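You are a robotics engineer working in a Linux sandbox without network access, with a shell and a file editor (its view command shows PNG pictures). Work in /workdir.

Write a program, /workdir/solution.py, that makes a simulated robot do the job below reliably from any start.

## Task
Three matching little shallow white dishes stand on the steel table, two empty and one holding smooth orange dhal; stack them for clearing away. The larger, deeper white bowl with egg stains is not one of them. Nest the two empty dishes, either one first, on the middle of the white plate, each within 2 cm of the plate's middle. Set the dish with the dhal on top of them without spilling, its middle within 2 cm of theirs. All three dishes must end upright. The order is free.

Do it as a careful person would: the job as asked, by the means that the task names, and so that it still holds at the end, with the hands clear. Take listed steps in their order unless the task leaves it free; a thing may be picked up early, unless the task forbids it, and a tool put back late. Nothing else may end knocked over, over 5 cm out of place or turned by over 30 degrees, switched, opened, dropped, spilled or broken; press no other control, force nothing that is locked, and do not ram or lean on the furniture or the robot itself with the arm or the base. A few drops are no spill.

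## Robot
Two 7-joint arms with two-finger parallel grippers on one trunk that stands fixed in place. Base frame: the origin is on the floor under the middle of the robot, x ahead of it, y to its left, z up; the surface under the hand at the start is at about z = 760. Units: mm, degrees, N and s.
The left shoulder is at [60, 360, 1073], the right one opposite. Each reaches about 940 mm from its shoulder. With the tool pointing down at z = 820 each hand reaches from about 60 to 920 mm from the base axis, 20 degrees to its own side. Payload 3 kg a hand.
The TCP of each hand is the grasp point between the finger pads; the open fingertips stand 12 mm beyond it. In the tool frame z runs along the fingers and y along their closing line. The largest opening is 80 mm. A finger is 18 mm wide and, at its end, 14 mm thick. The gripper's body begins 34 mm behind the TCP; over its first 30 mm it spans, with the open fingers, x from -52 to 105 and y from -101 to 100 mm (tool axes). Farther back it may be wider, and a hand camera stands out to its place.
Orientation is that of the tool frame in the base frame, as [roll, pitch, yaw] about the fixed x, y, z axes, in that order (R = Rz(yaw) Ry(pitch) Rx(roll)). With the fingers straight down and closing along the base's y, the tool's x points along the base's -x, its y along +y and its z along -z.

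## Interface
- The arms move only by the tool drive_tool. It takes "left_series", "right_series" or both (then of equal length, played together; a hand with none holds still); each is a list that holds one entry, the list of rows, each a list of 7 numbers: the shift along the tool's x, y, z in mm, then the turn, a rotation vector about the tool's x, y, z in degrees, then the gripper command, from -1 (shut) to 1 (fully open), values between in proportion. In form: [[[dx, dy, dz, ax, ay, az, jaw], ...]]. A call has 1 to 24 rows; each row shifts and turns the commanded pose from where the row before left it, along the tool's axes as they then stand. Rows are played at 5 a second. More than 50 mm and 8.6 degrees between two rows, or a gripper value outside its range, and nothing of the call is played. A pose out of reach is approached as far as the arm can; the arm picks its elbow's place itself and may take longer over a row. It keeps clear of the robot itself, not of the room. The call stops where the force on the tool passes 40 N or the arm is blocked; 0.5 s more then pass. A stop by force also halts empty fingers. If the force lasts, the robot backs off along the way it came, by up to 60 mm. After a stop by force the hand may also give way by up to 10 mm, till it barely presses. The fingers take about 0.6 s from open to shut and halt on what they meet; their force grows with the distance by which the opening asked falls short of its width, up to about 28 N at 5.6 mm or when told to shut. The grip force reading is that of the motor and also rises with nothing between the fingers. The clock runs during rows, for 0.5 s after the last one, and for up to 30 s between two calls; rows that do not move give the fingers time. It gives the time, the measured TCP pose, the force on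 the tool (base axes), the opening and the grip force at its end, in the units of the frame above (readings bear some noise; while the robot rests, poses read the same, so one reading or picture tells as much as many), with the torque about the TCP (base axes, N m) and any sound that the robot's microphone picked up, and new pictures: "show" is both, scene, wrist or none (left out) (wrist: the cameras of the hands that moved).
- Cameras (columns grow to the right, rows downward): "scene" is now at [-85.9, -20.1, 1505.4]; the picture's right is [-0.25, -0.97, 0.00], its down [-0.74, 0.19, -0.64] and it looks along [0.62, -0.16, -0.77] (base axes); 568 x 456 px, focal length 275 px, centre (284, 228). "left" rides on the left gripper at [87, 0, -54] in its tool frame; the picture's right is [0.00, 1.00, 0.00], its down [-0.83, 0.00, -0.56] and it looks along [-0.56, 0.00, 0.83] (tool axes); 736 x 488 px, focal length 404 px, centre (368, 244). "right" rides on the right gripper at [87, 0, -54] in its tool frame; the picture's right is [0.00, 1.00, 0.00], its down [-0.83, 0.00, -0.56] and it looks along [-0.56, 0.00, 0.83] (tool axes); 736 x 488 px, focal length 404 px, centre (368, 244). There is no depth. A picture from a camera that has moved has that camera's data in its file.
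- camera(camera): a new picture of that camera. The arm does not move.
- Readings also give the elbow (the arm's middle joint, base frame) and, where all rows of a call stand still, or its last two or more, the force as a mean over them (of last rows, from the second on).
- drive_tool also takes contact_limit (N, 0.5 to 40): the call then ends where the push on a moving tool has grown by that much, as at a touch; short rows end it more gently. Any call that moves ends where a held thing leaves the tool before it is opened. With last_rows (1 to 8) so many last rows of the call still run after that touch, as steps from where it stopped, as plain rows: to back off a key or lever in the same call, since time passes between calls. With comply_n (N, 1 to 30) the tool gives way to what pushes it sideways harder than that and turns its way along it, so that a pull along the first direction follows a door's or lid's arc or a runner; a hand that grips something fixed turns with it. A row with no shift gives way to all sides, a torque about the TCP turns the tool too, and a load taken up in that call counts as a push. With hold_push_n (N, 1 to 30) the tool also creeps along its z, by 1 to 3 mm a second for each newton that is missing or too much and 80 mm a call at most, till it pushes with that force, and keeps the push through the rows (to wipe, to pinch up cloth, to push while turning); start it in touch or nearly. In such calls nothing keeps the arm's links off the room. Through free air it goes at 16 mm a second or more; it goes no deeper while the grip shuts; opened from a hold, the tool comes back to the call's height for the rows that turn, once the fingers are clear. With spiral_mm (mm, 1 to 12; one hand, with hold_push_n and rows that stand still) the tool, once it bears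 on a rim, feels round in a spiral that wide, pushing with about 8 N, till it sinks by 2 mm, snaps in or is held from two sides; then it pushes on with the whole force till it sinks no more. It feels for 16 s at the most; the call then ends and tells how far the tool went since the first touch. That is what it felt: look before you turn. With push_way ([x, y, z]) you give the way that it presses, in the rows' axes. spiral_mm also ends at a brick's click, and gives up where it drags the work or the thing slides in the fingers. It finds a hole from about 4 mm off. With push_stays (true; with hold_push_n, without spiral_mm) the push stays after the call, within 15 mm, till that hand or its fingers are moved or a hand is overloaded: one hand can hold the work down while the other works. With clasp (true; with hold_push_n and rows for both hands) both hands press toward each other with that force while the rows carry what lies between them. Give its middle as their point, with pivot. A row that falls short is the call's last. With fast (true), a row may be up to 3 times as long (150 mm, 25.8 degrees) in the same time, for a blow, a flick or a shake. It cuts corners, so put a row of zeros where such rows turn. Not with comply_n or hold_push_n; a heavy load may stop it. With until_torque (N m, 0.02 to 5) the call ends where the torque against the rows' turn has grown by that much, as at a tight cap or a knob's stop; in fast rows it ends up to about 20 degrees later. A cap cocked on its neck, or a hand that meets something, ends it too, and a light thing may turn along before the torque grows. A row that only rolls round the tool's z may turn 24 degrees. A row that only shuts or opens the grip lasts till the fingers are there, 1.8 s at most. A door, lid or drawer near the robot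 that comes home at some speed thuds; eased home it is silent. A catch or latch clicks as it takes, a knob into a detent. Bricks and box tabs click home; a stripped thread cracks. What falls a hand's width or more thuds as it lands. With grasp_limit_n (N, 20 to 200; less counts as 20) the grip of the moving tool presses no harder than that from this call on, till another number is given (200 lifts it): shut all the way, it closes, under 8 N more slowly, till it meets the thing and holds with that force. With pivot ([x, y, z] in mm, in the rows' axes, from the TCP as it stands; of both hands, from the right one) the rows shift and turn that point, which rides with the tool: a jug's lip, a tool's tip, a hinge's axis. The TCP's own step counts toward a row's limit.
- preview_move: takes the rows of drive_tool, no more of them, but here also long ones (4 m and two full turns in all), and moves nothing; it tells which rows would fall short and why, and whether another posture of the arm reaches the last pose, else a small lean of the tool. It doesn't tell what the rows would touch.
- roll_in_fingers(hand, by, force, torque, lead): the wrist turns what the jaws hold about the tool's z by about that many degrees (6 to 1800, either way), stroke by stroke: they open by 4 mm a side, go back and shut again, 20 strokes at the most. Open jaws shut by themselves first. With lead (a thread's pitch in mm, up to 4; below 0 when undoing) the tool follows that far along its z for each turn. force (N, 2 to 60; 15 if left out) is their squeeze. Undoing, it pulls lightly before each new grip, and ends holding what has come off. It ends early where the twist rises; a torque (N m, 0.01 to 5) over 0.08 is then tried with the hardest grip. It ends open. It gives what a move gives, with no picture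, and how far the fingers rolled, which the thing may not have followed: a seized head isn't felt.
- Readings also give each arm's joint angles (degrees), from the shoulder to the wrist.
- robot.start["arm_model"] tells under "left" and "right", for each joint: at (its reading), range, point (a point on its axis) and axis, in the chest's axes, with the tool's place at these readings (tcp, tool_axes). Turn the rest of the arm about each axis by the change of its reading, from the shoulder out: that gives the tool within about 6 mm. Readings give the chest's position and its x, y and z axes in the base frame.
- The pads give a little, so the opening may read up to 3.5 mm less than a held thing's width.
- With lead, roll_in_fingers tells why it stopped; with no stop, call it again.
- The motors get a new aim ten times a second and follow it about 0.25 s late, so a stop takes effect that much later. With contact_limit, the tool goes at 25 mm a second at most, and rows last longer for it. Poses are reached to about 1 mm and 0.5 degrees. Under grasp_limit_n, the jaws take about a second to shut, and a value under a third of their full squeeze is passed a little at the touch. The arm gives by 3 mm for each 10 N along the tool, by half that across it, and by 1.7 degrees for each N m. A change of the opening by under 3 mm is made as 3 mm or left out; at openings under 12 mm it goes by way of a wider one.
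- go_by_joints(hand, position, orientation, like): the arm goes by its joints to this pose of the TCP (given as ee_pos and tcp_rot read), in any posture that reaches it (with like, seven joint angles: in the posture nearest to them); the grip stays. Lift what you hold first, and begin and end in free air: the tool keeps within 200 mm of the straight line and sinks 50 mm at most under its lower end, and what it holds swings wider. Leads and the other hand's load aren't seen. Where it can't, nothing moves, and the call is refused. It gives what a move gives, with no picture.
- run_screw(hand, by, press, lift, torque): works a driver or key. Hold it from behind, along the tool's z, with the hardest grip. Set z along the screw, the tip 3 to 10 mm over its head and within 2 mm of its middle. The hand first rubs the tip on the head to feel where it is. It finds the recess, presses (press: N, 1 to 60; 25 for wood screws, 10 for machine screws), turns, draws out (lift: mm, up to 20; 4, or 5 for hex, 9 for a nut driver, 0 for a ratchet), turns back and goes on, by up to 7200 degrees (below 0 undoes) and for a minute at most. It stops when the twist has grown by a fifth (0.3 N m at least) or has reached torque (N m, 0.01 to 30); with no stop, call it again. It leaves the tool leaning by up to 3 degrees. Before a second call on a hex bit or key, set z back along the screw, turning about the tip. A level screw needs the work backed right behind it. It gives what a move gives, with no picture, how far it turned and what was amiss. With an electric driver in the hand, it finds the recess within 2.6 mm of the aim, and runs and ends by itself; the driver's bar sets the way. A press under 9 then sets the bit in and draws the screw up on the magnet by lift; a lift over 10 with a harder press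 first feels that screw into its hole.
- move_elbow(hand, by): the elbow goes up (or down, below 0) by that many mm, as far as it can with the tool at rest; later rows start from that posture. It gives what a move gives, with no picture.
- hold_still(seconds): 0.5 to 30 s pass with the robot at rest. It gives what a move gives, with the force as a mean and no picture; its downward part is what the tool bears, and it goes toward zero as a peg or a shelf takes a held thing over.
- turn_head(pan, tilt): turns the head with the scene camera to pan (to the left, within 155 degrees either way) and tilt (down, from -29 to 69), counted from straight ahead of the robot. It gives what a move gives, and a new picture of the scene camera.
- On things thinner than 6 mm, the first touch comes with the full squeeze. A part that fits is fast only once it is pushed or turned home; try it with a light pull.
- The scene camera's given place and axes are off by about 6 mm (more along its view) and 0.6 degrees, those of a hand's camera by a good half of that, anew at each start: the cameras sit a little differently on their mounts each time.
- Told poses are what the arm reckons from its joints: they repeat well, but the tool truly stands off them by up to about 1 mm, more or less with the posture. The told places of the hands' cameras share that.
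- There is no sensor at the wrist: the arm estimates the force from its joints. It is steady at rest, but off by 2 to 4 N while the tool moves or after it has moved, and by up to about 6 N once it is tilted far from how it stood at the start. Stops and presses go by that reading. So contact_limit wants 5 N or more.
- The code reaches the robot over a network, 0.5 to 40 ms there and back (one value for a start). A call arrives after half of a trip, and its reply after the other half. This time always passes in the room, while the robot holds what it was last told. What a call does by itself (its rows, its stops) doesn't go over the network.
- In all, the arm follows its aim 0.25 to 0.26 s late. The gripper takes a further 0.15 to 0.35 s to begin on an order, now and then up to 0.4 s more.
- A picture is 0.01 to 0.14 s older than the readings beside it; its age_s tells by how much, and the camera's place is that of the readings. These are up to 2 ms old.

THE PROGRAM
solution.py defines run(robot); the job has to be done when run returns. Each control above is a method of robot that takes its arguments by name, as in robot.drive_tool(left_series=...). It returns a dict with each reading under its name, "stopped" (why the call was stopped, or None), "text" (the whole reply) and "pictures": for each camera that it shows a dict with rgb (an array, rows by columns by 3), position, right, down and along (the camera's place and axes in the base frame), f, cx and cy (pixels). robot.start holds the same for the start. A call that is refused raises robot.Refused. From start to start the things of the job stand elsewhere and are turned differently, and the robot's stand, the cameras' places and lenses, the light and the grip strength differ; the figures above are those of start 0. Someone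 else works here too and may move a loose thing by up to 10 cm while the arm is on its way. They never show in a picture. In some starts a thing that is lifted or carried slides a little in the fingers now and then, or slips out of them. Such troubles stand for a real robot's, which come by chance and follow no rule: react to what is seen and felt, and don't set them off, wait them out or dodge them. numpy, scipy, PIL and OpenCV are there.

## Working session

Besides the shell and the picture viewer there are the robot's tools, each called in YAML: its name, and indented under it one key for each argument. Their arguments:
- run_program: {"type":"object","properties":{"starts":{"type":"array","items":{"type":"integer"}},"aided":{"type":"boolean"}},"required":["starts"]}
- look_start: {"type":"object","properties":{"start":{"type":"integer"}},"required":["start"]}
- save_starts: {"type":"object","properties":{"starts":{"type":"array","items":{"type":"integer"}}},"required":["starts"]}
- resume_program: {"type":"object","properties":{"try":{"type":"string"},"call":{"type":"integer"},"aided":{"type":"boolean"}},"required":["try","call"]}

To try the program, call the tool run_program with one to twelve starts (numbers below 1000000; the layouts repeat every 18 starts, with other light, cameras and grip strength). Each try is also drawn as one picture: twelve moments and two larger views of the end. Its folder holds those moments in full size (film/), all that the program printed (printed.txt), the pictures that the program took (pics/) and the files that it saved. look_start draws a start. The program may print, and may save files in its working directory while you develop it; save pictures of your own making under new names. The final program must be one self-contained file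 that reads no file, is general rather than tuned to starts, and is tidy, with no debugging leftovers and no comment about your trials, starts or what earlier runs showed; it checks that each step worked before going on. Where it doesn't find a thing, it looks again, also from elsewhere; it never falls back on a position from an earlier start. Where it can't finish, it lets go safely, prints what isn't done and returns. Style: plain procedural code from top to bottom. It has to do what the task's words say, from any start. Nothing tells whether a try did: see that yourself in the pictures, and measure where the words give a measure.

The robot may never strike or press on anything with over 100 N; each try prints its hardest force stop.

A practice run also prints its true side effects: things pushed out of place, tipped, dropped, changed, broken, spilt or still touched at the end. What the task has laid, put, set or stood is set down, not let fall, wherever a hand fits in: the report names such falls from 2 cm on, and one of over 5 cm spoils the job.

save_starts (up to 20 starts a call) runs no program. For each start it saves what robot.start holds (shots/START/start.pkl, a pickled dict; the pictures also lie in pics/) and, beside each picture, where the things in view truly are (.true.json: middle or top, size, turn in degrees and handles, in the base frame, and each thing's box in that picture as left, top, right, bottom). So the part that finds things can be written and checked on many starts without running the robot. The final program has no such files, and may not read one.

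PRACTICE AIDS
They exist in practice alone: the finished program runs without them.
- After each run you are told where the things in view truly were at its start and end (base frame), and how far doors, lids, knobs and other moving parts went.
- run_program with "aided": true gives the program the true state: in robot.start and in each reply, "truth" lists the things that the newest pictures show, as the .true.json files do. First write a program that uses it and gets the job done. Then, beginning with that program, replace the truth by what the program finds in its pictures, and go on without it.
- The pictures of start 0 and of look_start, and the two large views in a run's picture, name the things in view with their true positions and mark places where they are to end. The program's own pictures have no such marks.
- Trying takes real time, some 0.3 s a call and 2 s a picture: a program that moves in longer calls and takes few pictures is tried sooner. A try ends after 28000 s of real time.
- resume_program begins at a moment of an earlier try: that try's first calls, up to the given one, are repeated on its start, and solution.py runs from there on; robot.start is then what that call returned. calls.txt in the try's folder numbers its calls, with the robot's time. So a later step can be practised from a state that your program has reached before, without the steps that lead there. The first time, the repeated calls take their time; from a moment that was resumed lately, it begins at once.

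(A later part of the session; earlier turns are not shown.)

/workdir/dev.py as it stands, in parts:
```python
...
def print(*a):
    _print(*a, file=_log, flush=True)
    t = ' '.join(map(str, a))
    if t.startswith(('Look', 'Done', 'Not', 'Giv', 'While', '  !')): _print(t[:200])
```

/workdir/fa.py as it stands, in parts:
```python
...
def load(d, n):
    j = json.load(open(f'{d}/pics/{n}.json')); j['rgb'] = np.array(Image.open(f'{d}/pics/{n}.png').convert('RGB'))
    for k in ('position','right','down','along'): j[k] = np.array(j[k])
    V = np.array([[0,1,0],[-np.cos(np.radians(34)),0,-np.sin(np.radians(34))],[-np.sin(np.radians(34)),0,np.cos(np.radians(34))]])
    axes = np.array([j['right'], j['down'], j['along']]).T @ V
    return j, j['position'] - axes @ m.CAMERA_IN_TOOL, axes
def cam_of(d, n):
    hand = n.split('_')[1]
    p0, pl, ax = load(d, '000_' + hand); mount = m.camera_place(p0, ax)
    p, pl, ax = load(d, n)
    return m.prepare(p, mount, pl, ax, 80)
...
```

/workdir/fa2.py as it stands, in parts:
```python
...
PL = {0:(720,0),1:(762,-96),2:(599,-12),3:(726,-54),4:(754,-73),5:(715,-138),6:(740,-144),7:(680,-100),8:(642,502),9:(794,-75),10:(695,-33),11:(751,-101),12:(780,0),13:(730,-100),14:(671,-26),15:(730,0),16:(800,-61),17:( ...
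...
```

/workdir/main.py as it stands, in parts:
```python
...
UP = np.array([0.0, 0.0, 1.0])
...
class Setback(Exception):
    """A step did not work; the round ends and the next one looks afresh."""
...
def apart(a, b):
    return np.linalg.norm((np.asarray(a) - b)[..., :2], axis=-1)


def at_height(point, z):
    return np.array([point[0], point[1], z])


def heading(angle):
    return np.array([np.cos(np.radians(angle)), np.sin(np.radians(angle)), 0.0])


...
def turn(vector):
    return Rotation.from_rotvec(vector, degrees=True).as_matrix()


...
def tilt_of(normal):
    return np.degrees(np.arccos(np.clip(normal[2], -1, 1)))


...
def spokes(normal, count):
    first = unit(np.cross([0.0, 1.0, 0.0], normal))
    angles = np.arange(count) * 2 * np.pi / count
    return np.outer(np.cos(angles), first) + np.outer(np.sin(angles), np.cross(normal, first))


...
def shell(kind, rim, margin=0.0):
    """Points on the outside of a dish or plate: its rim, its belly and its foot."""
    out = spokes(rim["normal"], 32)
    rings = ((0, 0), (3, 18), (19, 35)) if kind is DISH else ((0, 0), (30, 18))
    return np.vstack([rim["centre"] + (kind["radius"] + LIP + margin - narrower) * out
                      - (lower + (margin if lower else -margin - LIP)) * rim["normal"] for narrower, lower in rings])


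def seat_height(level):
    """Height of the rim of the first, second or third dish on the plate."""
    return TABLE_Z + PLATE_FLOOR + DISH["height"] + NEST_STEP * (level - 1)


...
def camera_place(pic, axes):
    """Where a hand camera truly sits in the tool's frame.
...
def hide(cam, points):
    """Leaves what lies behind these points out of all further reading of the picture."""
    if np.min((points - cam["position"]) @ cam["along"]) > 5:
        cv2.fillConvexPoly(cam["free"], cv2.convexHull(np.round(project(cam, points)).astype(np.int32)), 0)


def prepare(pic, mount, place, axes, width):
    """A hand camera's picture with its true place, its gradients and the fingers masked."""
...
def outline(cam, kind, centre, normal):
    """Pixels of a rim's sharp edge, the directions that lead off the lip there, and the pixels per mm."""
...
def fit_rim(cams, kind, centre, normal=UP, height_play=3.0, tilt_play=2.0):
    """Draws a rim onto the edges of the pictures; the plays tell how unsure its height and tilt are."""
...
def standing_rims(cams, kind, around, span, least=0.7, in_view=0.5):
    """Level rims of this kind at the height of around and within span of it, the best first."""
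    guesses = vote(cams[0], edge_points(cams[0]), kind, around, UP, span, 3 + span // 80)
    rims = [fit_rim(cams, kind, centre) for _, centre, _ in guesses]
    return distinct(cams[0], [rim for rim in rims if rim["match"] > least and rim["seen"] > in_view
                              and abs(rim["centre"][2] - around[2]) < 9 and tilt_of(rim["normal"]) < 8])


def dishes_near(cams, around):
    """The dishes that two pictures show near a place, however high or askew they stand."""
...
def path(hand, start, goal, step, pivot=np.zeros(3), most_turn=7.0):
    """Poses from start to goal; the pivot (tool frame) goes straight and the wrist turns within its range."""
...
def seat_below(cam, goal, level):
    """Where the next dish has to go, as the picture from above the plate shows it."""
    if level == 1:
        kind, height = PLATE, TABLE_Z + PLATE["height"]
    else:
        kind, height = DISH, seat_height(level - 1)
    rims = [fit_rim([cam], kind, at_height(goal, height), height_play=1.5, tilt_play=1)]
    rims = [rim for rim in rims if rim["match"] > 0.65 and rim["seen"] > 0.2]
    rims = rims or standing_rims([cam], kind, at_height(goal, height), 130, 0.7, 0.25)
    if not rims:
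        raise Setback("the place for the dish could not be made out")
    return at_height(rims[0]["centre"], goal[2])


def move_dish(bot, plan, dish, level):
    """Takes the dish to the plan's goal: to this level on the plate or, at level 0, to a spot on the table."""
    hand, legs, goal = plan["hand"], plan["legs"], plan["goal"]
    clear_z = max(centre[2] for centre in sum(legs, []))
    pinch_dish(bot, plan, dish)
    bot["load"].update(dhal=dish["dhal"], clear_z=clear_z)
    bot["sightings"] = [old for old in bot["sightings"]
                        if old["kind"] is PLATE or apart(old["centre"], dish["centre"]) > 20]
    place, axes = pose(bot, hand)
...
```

View /workdir/ends.png

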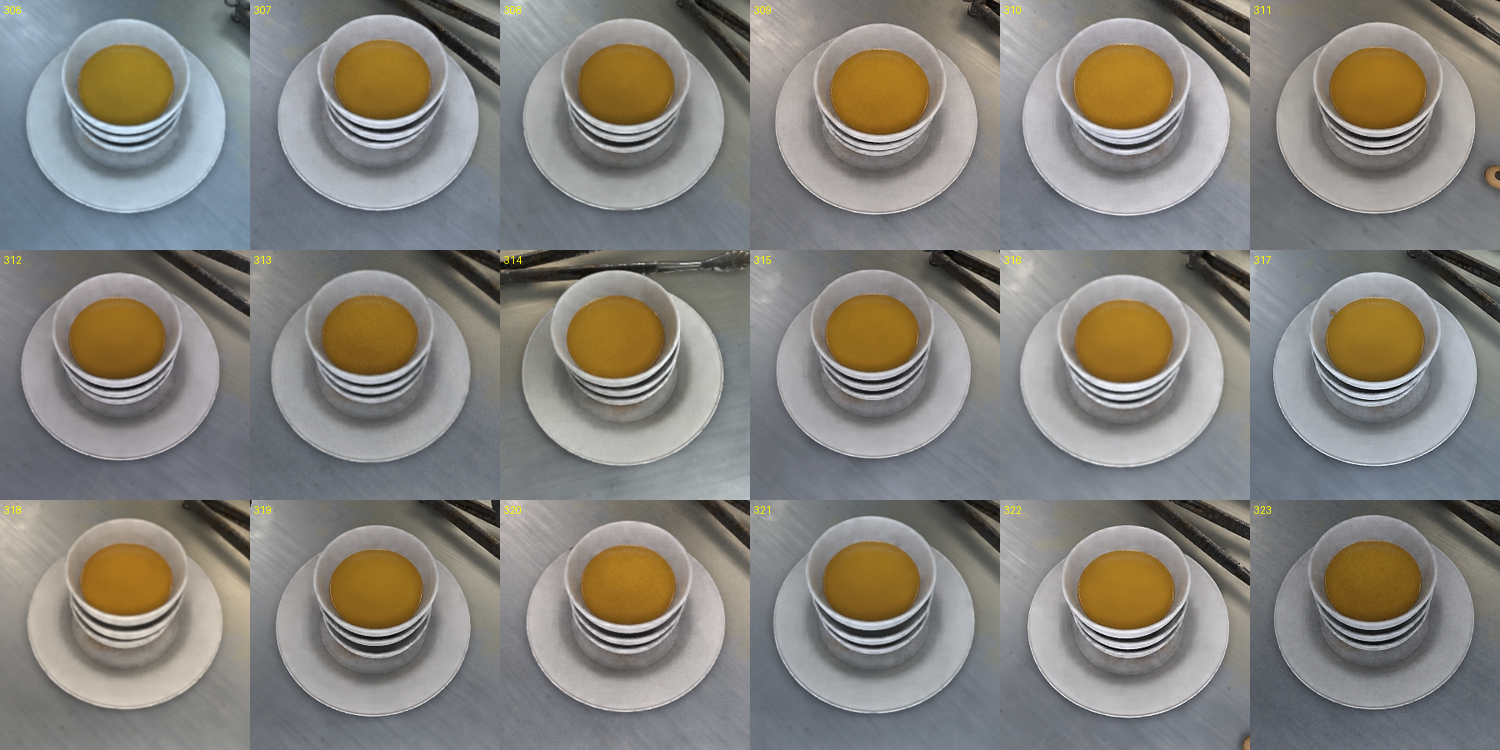

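View /workdir/s322.png

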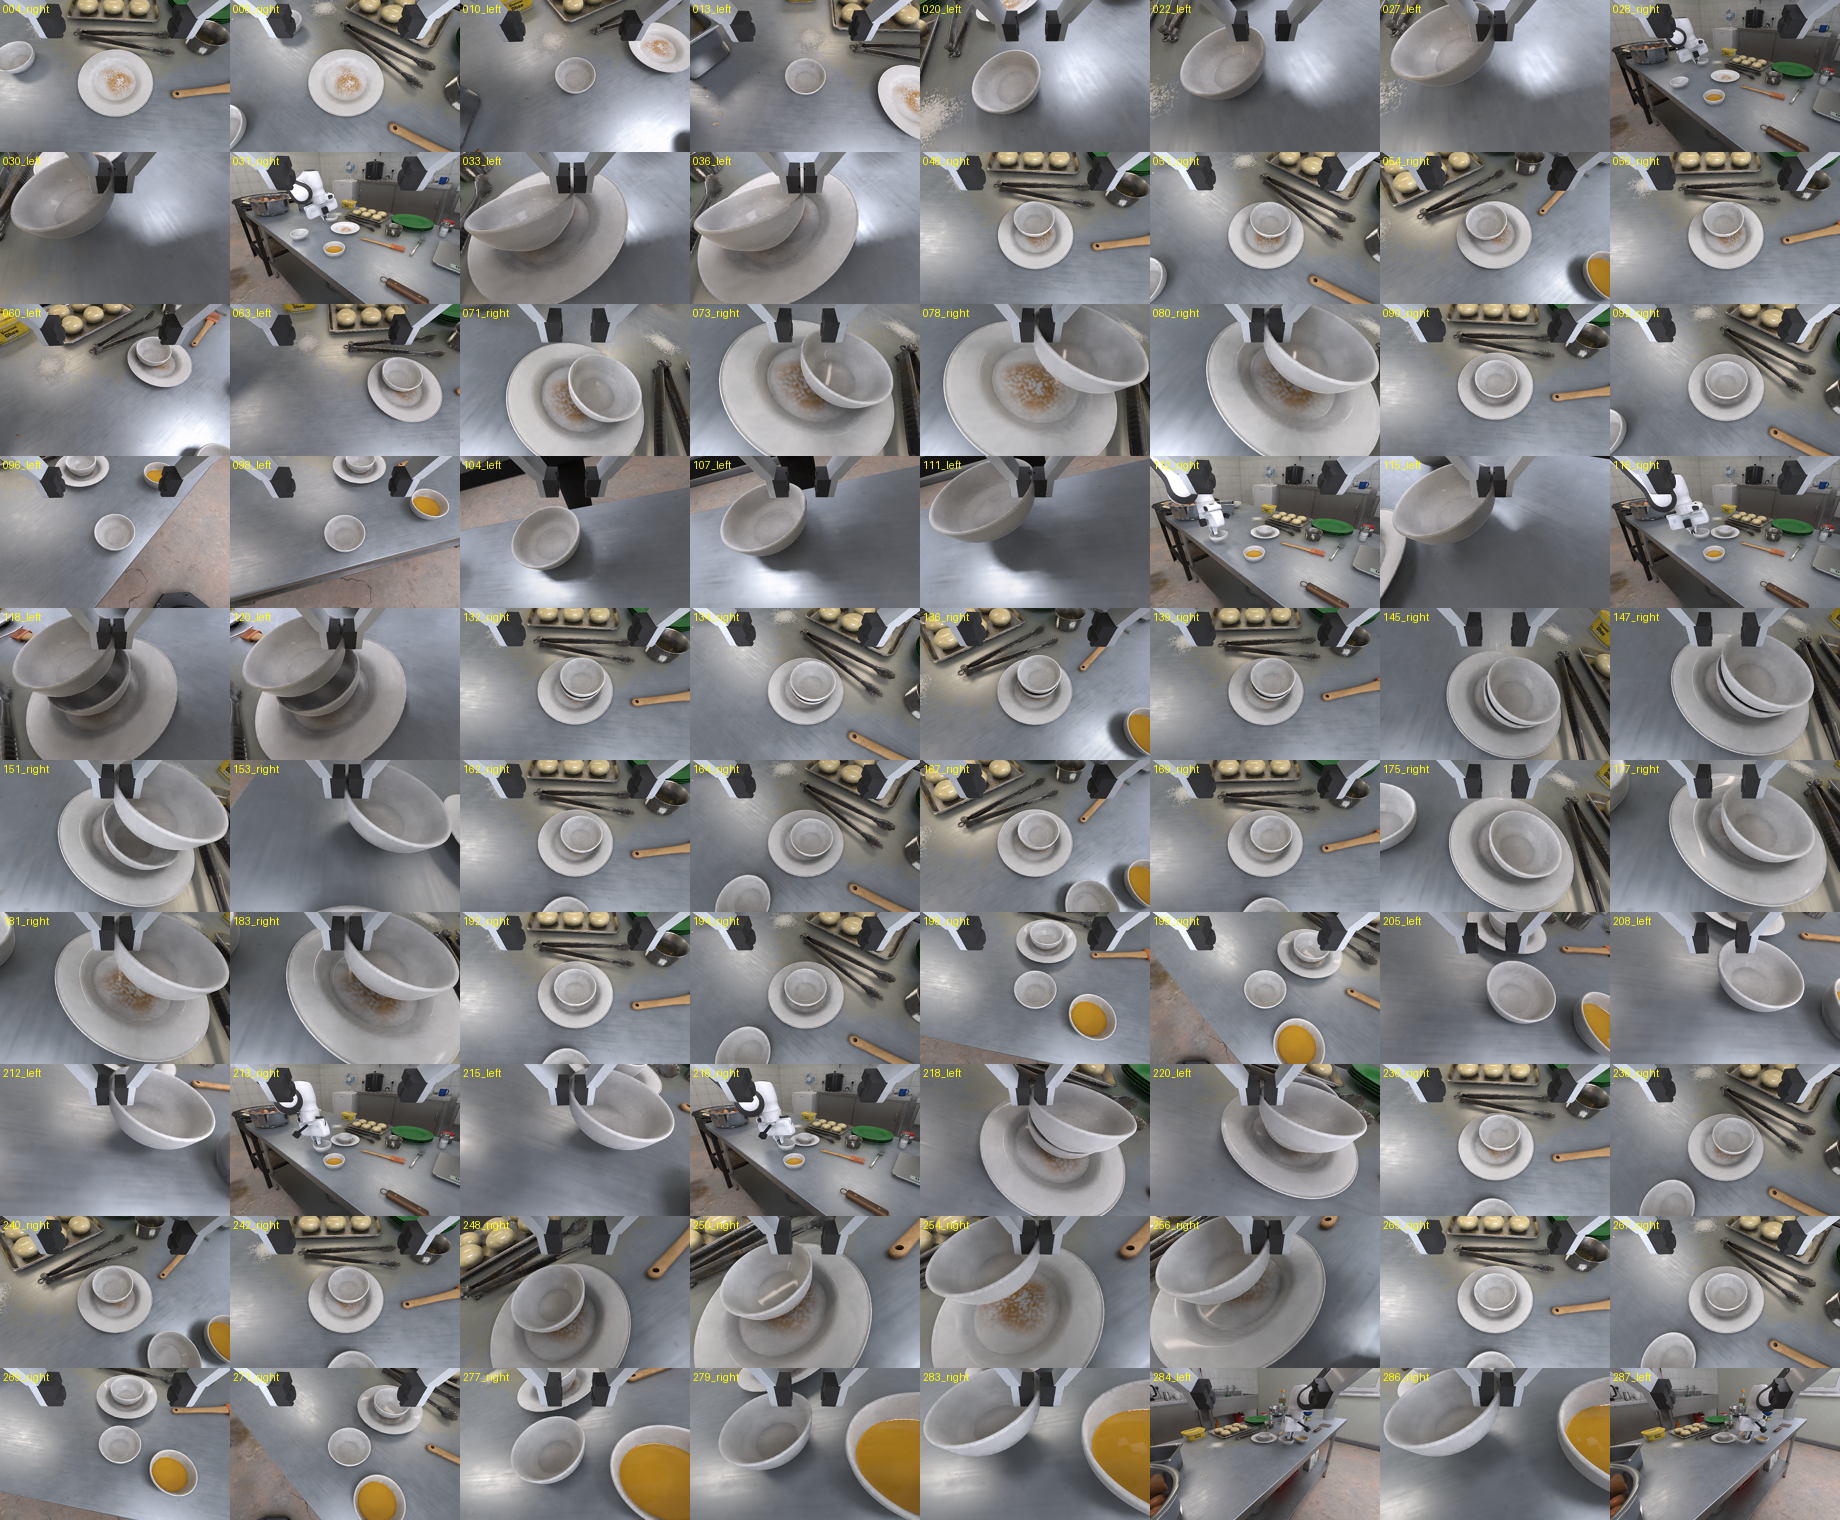

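```bash
cd /workdir && cat > s322.py <<'EOF'
import numpy as np, cv2
from PIL import Image
import main as m
from fa import load, cam_of
d = 'runs/033_start322'
def held(n):
    hand = n.split('_')[1]
    p0, pl, ax = load(d, '000_' + hand); mount = m.camera_place(p0, ax)
    p, pl, ax = load(d, n); cam = m.prepare(p, mount, pl, ax, 4.7)
    best = None
    for outward in (1, -1):
        swing = m.turn([-outward * 14, 0, 0]); c = [0, 0, -3] + swing @ [0, -outward * 43.6, 1.5]
        r = m.fit_rim([cam], m.DISH, pl + ax @ c, ax @ swing @ -m.UP, 10, 10)
        if best is None or r['match'] > best['match']: best = r
    m.hide(cam, m.shell(m.DISH, best, 2))
    return cam, best
ims = []
for ns, n1, n2 in ((('090_right','092_right'), '118_left', '120_left'), (('192_right','194_right'), '218_left', '220_left')):
    low = m.dishes_near([cam_of(d, n) for n in ns], np.array([800, -61, 778.]))[0]
    print('lower dish from close views', low['centre'].round(1), round(m.tilt_of(low['normal']), 1))
    goal = m.at_height(low['centre'], m.seat_height(2))
    for n in (n1, n2):
        cam, h = held(n)
        r = m.fit_rim([cam], m.DISH, m.at_height(goal, 801), height_play=1.5, tilt_play=1)
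        alt = m.standing_rims([cam], m.DISH, m.at_height(goal, 801), 130, 0.7, 0.25)
        print(n, 'held', h['centre'].round(1), round(h['match'], 2), '| fit', r['centre'].round(1), round(r['match'], 2), round(r['seen'], 2), '| search', [(a['centre'].round(), round(a['match'], 2), round(a['seen'], 2)) for a in alt])
        im = cam['rgb'].copy(); im[cam['free'] == 0] = (im[cam['free'] == 0] * 0.75).astype(np.uint8)
        for rim, col in [(r, (255, 0, 0))] + [(a, (0, 0, 255)) for a in alt[:1]]:
            for p in m.outline(cam, m.DISH, rim['centre'], rim['normal'])[0]: cv2.circle(im, tuple(int(x) for x in p), 1, col, -1)
        ims.append(im)
Image.fromarray(np.vstack([np.hstack(ims[:2]), np.hstack(ims[2:])])).save('m.png')
EOF
python3 s322.py
```

```text
lower dish from close views [799.7 -63.5 801.9] 0.9
118_left held [800.9 -68.9 832.9] 0.97 | fit [798.4 -61.7 800.6] 0.9 0.43 | search [(array([798., -62., 800.]), np.float64(0.9), np.float64(0.43))]
120_left held [800.3 -68.7 832.4] 0.98 | fit [798.9 -61.8 800.2] 0.9 0.43 | search [(array([799., -62., 800.]), np.float64(0.88), np.float64(0.43))]
lower dish from close views [799.7 -60.2 801.1] 1.0
218_left held [798.6 -57.8 838.5] 0.72 | fit [802.5 -59.2 800.7] 0.52 0.41 | search [(array([774., -52., 802.]), np.float64(0.82), np.float64(0.6))]
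220_left held [775.1 -53.6 835.2] 0.75 | fit [799.7 -60.2 801. ] 0.0 0.0 | search [(array([770., -52., 801.]), np.float64(0.79), np.float64(0.46))]
```

View /workdir/m.png

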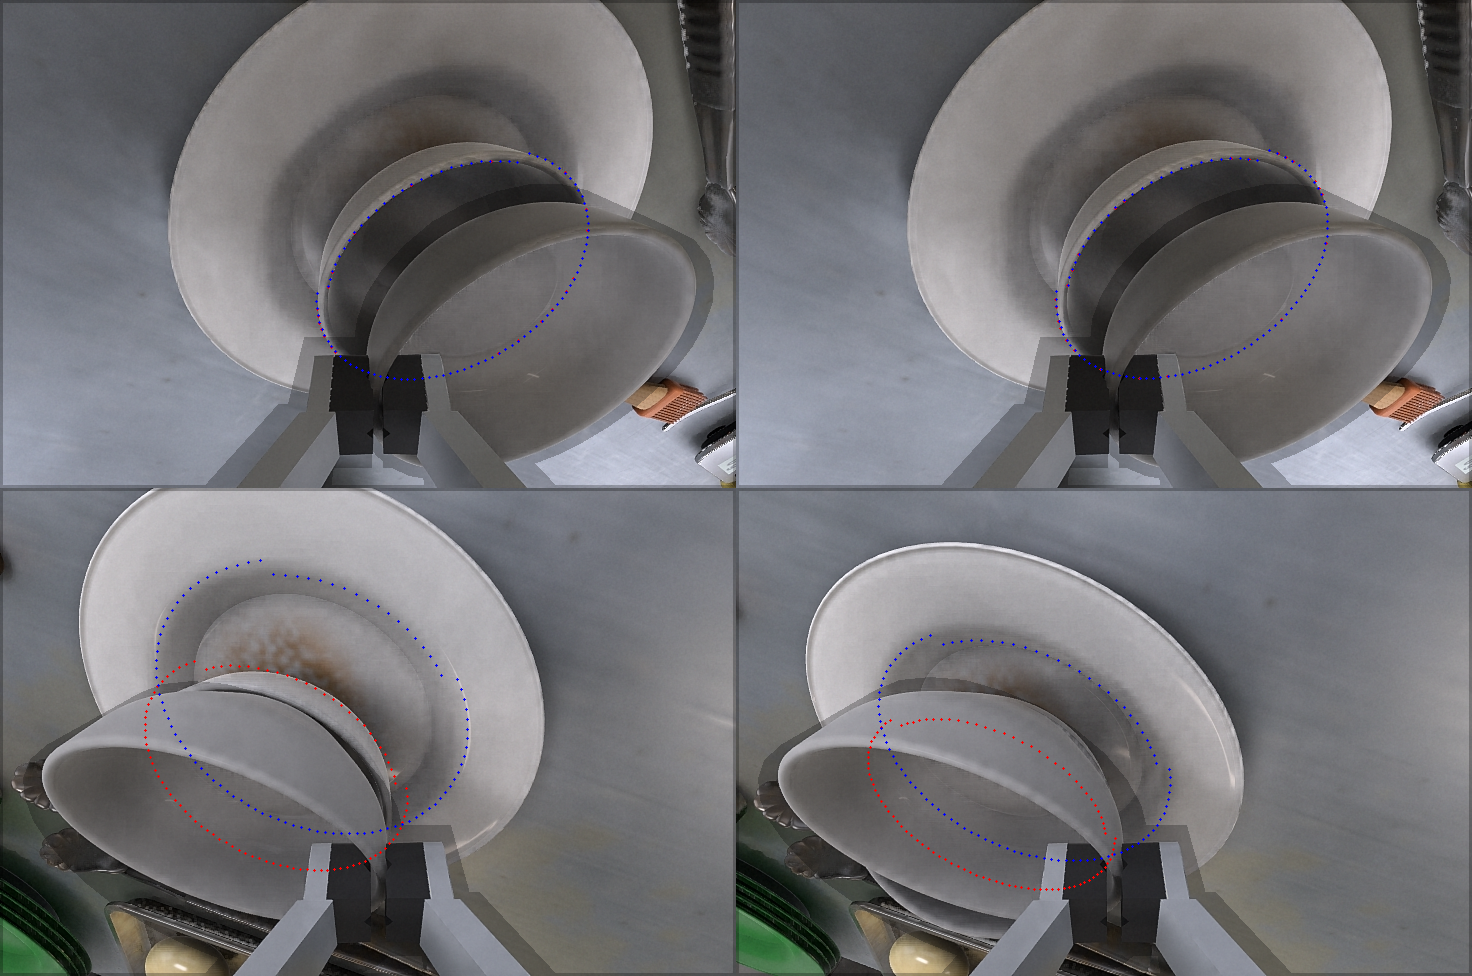

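```bash
cd /workdir && cat > seat_ev.py <<'EOF'
import glob, os, re, pickle, numpy as np
from multiprocessing import Pool
import main as m
from fa import load
from fa2 import PL
def job(d):
    s = int(d.split('start')[1]); plate = np.array([*PL[s % 18], 0.0]); out = []
    mounts = {h: m.camera_place(*load(d, '000_' + h)[::2]) for h in m.SIDE}
    names = [os.path.basename(f)[:-5] for f in sorted(glob.glob(d + '/pics/*.json')) if 'scene' not in f]
    for n in names:
        p, pl, ax = load(d, n)
        if not (30 < m.apart(pl, plate) < 58 and 805 < pl[2] < 868): continue
        cam = m.prepare(p, mounts[n.split('_')[1]], pl, ax, 4.7)
        hs = []
        for outward in (1, -1):
            swing = m.turn([-outward * 14, 0, 0]); c = [0, 0, -3] + swing @ [0, -outward * 43.6, 1.5]
            hs.append(m.fit_rim([cam], m.DISH, pl + ax @ c, ax @ swing @ -m.UP, 10, 10))
        h = max(hs, key=lambda r: r['match'])
        level = int(round((h['centre'][2] - 16 - 801) / 20)) + 1
        if h['match'] < 0.7 or m.apart(h['centre'], plate) > 12 or level not in (1, 2, 3) or abs(h['centre'][2] - 16 - m.seat_height(level)) > 5: continue
        m.hide(cam, m.shell(m.DISH, h, 2))
        kind, z = (m.PLATE, 778.5) if level == 1 else (m.DISH, m.seat_height(level - 1))
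        r = m.fit_rim([cam], kind, m.at_height(h['centre'], z), height_play=1.5, tilt_play=1)
        out.append((d, n, level, round(r['match'], 2), round(r['seen'], 2), round(m.apart(r['centre'], h['centre']), 1)))
    return out
if __name__ == '__main__':
    ds = sorted(glob.glob('runs/02[0-5]_*') + glob.glob('runs/03[23]_*'))
    R = sum(Pool(os.cpu_count()).map(job, ds), [])
    print(len(ds), 'runs', len(R), 'views')
    for lv in (1, 2, 3):
        a = np.array([r[3:] for r in R if r[2] == lv]); print(lv, len(a), 'match', np.percentile(a[:, 0], [0, 2, 10, 50]), 'seen', np.percentile(a[:, 1], [0, 2, 50]))
    for r in R:
        if r[3] < 0.75 or r[4] < 0.25: print(r)
EOF
python3 seat_ev.py; cat main.py dev.py > solution.py
```

```text
64 runs 188 views
1 71 match [0.88  0.892 0.97  1.   ] seen [0.29  0.314 0.46 ]
2 58 match [0.3    0.3738 0.82   0.93  ] seen [0.4  0.4  0.42]
3 59 match [0.74   0.7632 0.808  0.9   ] seen [0.4  0.4  0.43]
('runs/024_start201', '082_left', 2, np.float64(0.72), np.float64(0.42), np.float64(1.1))
('runs/033_start315', '110_right', 3, np.float64(0.74), np.float64(0.44), np.float64(0.2))
('runs/033_start319', '149_left', 2, np.float64(0.74), np.float64(0.43), np.float64(2.9))
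('runs/033_start322', '118_left', 2, np.float64(0.3), np.float64(0.42), np.float64(3.7))
('runs/033_start322', '120_left', 2, np.float64(0.35), np.float64(0.42), np.float64(5.1))
('runs/033_start322', '218_left', 2, np.float64(0.52), np.float64(0.41), np.float64(3.9))
```

run_program:
  starts: [322]
  aided: true

```text
start 322: the program ran to its end; ended at 177 s after 106 calls; force stops 0; side effects: none; picture: runs/034_start322/film.png
truly, at the start (base frame, mm): dhal dish middle [831.0, 185.0, 778.0], turned -51.0 degrees; used plate middle [800.0, -61.0, 770.0], turned 12.0 degrees; dhal dish middle [570.0, 47.0, 778.0], turned 104.0 degrees; dhal dish middle [597.0, -179.0, 778.0], turned 82.0 degrees; oil brush middle [800.0, -295.0, 766.0], turned -78.0 degrees; steel turner middle [600.0, -550.0, 770.0], turned -90.0 degrees; egg middle [554.0, 562.0, 856.0], turned 1.0 degrees; dough crumb middle [720.0, 365.0, 761.0], turned -90.0 degrees; egg middle [613.0, 594.0, 820.0], turned 135.0 degrees; egg middle [584.0, 620.0, 840.0], turned -20.0 degrees; steel oil dish middle [940.0, -290.0, 784.0], turned -90.0 degrees; egg middle [677.0, 569.0, 786.0], turned -135.0 degrees; steel basin middle [654.0, 611.0, 822.0], turned -90.0 degrees; fork middle [890.0, -430.0, 771.0], turned -2.0 degrees
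truly, at the end (base frame, mm): dhal dish middle [802.0, -66.0, 784.0], turned -52.0 degrees; used plate middle [800.0, -61.0, 770.0], turned 12.0 degrees; dhal dish middle [801.0, -68.0, 804.0], turned 150.0 degrees; dhal dish middle [802.0, -67.0, 824.0], turned 43.0 degrees; egg middle [554.0, 562.0, 856.0], turned 1.0 degrees; egg middle [584.0, 620.0, 840.0], turned -20.0 degrees; steel turner middle [600.0, -550.0, 770.0], turned -90.0 degrees; egg middle [613.0, 594.0, 820.0], turned 135.0 degrees; egg middle [649.0, 531.0, 785.0], turned 173.0 degrees; egg middle [615.0, 659.0, 820.0], turned -18.0 degrees; steel basin middle [654.0, 611.0, 822.0], turned -90.0 degrees
Done: the three dishes are stacked on the plate, the dhal on top.
```

```bash
cd /workdir && cp main.py solution.py; grep -E "plan|hold|seat|set |Look|Done" $(ls -d runs/* | tail -1)/log.txt | cut -c1-130
```

```text
plan ({'hand': 'left', 'grip': (165, -1, 14.0, 0), 'yaw': 255}, 1.7, [16, 16, 34, 34, 22]) [798.3 -60.7 801. ] cpu0.1
  #7 hold [830.9 185.2 812. ]/1 depth 14.7 w3.3
  #9 hold [816.   78.6 812.7]/0 depth 15.3 w3.3
  #11 hold [798.4 -61.2 817.2]/0 depth 15.2 w3.3
  seat [799.3 -60.1 780.4]/1 m1.00 s0.49 expected [798.3 -60.7 801. ]
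  set True [ 0.5 -0.5  0.4] F [0.4, 0.1, 2.2] stopped in row 8 (le
plan ({'hand': 'left', 'grip': (90, -1, 14.0, 0), 'yaw': 225}, 2.3, [16, 16, 56, 56, 42]) [798.6 -60.7 821. ] cpu0.2
  #18 hold [569.1  48.9 811.6]/1 depth 14.7 w2.6
  #20 hold [672.4  -1.2 810.9]/0 depth 14.8 w2.6
  #23 hold [797.5 -52.3 838.8]/3 depth 0.0 w2.4
  set True [ 0.8 -0.4  4.5] F [-0.3, 0.2, 1.5] stopped in row 6 (le
plan ({'hand': 'right', 'grip': (255, 1, 14.0, 0), 'yaw': 120}, 1.6, [16, 16, 72, 72, 62]) [801.2 -68.8 841. ] cpu0.1
  #30 hold [ 597.8 -180.9  813.1]/0 depth 15.7 w4.2
  #32 hold [ 678.8 -135.4  804.7]/2 depth 9.7 w2.4
  #34 hold [801.6 -69.4 857.4]/0 depth 9.7 w2.4
  seat [801.  -68.4 820.6]/0 m0.93 s0.44 expected [801.2 -68.8 841. ]
  set True [ 0.6 -0.8  1.6] F [-0.2, 1.0, 1.6] stopped in row 7 (ri
Done: the three dishes are stacked on the plate, the dhal on top.
```

```bash
cd /workdir && cp main.py main_v5.py && python3 - <<'EOF'
s = open('main.py').read()
a = s.index('    rims = [fit_rim([cam], kind, at_height(goal, height), height_play=1.5, tilt_play=1)]')
b = s.index('def move_dish')
s = s[:a] + '''    for off in (0 * UP, *(5 * spokes(UP, 6))):
        rim = fit_rim([cam], kind, at_height(goal + off, height), height_play=1.5, tilt_play=1)
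        if rim["match"] > 0.65 and rim["seen"] > 0.2:
            return at_height(rim["centre"], goal[2])
    raise Setback("the place for the dish could not be made out")


''' + s[b:]
open('main.py', 'w').write(s)
e = open('seat_ev.py').read()
a = e.index("        out.append((d, n, level"); b = e.index("    return out")
e = e[:a] + '''        if r['match'] < 0.7: continue
        rng = np.random.default_rng(int(n[:3]) + s)
        for off in (2, 5, 8, 14, 25):
            goal = m.at_height(r['centre'] + off * m.heading(rng.uniform(0, 360)), m.seat_height(level)); res = []
            for mod in (old, m):
                try: res.append(m.apart(mod.seat_below(cam, goal, level), r['centre']))
                except mod.Setback: res.append(-1)
            out.append((level, off, *res))
''' + e[b:e.index("    print(len(ds)")] + '''    R = np.array(R)
    for lv in (1, 2, 3):
        for off in (2, 5, 8, 14, 25):
            a = R[(R[:, 0] == lv) & (R[:, 1] == off)]
            print(lv, off, len(a), *[f"| {nm} good {np.sum((a[:,k] >= 0) & (a[:,k] < 4))} backs off {np.sum(a[:,k] < 0)} wrong {np.sort(a[a[:,k] >= 4, k]).round().astype(int).tolist()}" for nm, k in (('old', 2), ('new', 3))])
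'''
e = e.replace('import main as m\n', 'import main as m, main_v5 as old\n')
open('seat_ev2.py', 'w').write(e)
EOF
python3 seat_ev2.py; python3 - <<'EOF'
import os; os.chdir('/workdir')
import sys; sys.path.insert(0, '.')
src = open('s322.py').read().split('ims = []')[0]; exec(src)
for n, g in (('118_left', (799.7, -63.5)), ('118_left', (800.9, -68.9)), ('218_left', (799.7, -60.2))):
    try: print(n, m.seat_below(held(n)[0], np.array([*g, 821.]), 2).round(1))
    except m.Setback as e: print(n, 'backs off:', e)
EOF
```

```text
1 2 71 | old good 71 backs off 0 wrong [] | new good 71 backs off 0 wrong []
1 5 71 | old good 71 backs off 0 wrong [] | new good 71 backs off 0 wrong []
1 8 71 | old good 71 backs off 0 wrong [] | new good 71 backs off 0 wrong []
1 14 71 | old good 71 backs off 0 wrong [] | new good 13 backs off 57 wrong [6]
1 25 71 | old good 71 backs off 0 wrong [] | new good 0 backs off 71 wrong []
2 2 55 | old good 55 backs off 0 wrong [] | new good 55 backs off 0 wrong []
2 5 55 | old good 55 backs off 0 wrong [] | new good 55 backs off 0 wrong []
2 8 55 | old good 54 backs off 0 wrong [7] | new good 51 backs off 0 wrong [7, 7, 8, 8]
2 14 55 | old good 53 backs off 0 wrong [12, 12] | new good 12 backs off 37 wrong [10, 12, 12, 20, 20, 22]
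2 25 55 | old good 53 backs off 0 wrong [26, 26] | new good 0 backs off 48 wrong [22, 26, 26, 26, 26, 27, 27]
3 2 59 | old good 59 backs off 0 wrong [] | new good 59 backs off 0 wrong []
3 5 59 | old good 57 backs off 0 wrong [6, 7] | new good 57 backs off 0 wrong [6, 7]
3 8 59 | old good 57 backs off 0 wrong [8, 10] | new good 55 backs off 0 wrong [8, 8, 8, 10]
3 14 59 | old good 58 backs off 0 wrong [11] | new good 5 backs off 47 wrong [6, 9, 9, 9, 10, 11, 11]
3 25 59 | old good 59 backs off 0 wrong [] | new good 0 backs off 59 wrong []
118_left [798.4 -61.7 821. ]
118_left [798.4 -61.7 821. ]
218_left backs off: the place for the dish could not be made out
```

```bash
cd /workdir && cp main_v5.py main.py && python3 - <<'EOF'
s = open('main.py').read()
a = '''    rims = rims or standing_rims([cam], kind, at_height(goal, height), 130, 0.7, 0.25)
    if not rims:
        raise Setback("the place for the dish could not be made out")
'''
b = '''    rims = rims or [rim for rim in standing_rims([cam], kind, at_height(goal, height), 130, 0.7, 0.25)
                    if apart(rim["centre"], goal) < 12]
    if not rims:
        raise Setback("the place for the dish is no longer where it was")
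'''
assert s.count(a) == 1
open('main.py', 'w').write(s.replace(a, b))
EOF
awk 'length > 120' main.py; python3 seat_ev2.py | sed 's/| old[^|]*//'; python3 - <<'EOF'
import os, sys; os.chdir('/workdir'); sys.path.insert(0, '.')
exec(open('s322.py').read().split('ims = []')[0])
for n, g in (('118_left', (799.7, -63.5)), ('118_left', (800.9, -68.9)), ('218_left', (799.7, -60.2))):
    try: print(n, m.seat_below(held(n)[0], np.array([*g, 821.]), 2).round(1))
    except m.Setback as e: print(n, 'backs off:', e)
EOF
cp main.py solution.py; diff main_v5.py solution.py
```

```text
1 2 71 | new good 71 backs off 0 wrong []
1 5 71 | new good 71 backs off 0 wrong []
1 8 71 | new good 71 backs off 0 wrong []
1 14 71 | new good 1 backs off 70 wrong []
1 25 71 | new good 0 backs off 71 wrong []
2 2 55 | new good 55 backs off 0 wrong []
2 5 55 | new good 55 backs off 0 wrong []
2 8 55 | new good 54 backs off 0 wrong [7]
2 14 55 | new good 1 backs off 52 wrong [12, 12]
2 25 55 | new good 0 backs off 53 wrong [26, 26]
3 2 59 | new good 59 backs off 0 wrong []
3 5 59 | new good 57 backs off 0 wrong [6, 7]
3 8 59 | new good 57 backs off 0 wrong [8, 10]
3 14 59 | new good 0 backs off 58 wrong [11]
3 25 59 | new good 0 backs off 59 wrong []
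118_left [798.4 -61.7 821. ]
118_left [798.3 -61.8 821. ]
218_left backs off: the place for the dish is no longer where it was
845c845,846
<     rims = rims or standing_rims([cam], kind, at_height(goal, height), 130, 0.7, 0.25)
---
>     rims = rims or [rim for rim in standing_rims([cam], kind, at_height(goal, height), 130, 0.7, 0.25)
>                     if apart(rim["centre"], goal) < 12]
847c848
<         raise Setback("the place for the dish could not be made out")
---
>         raise Setback("the place for the dish is no longer where it was")
```

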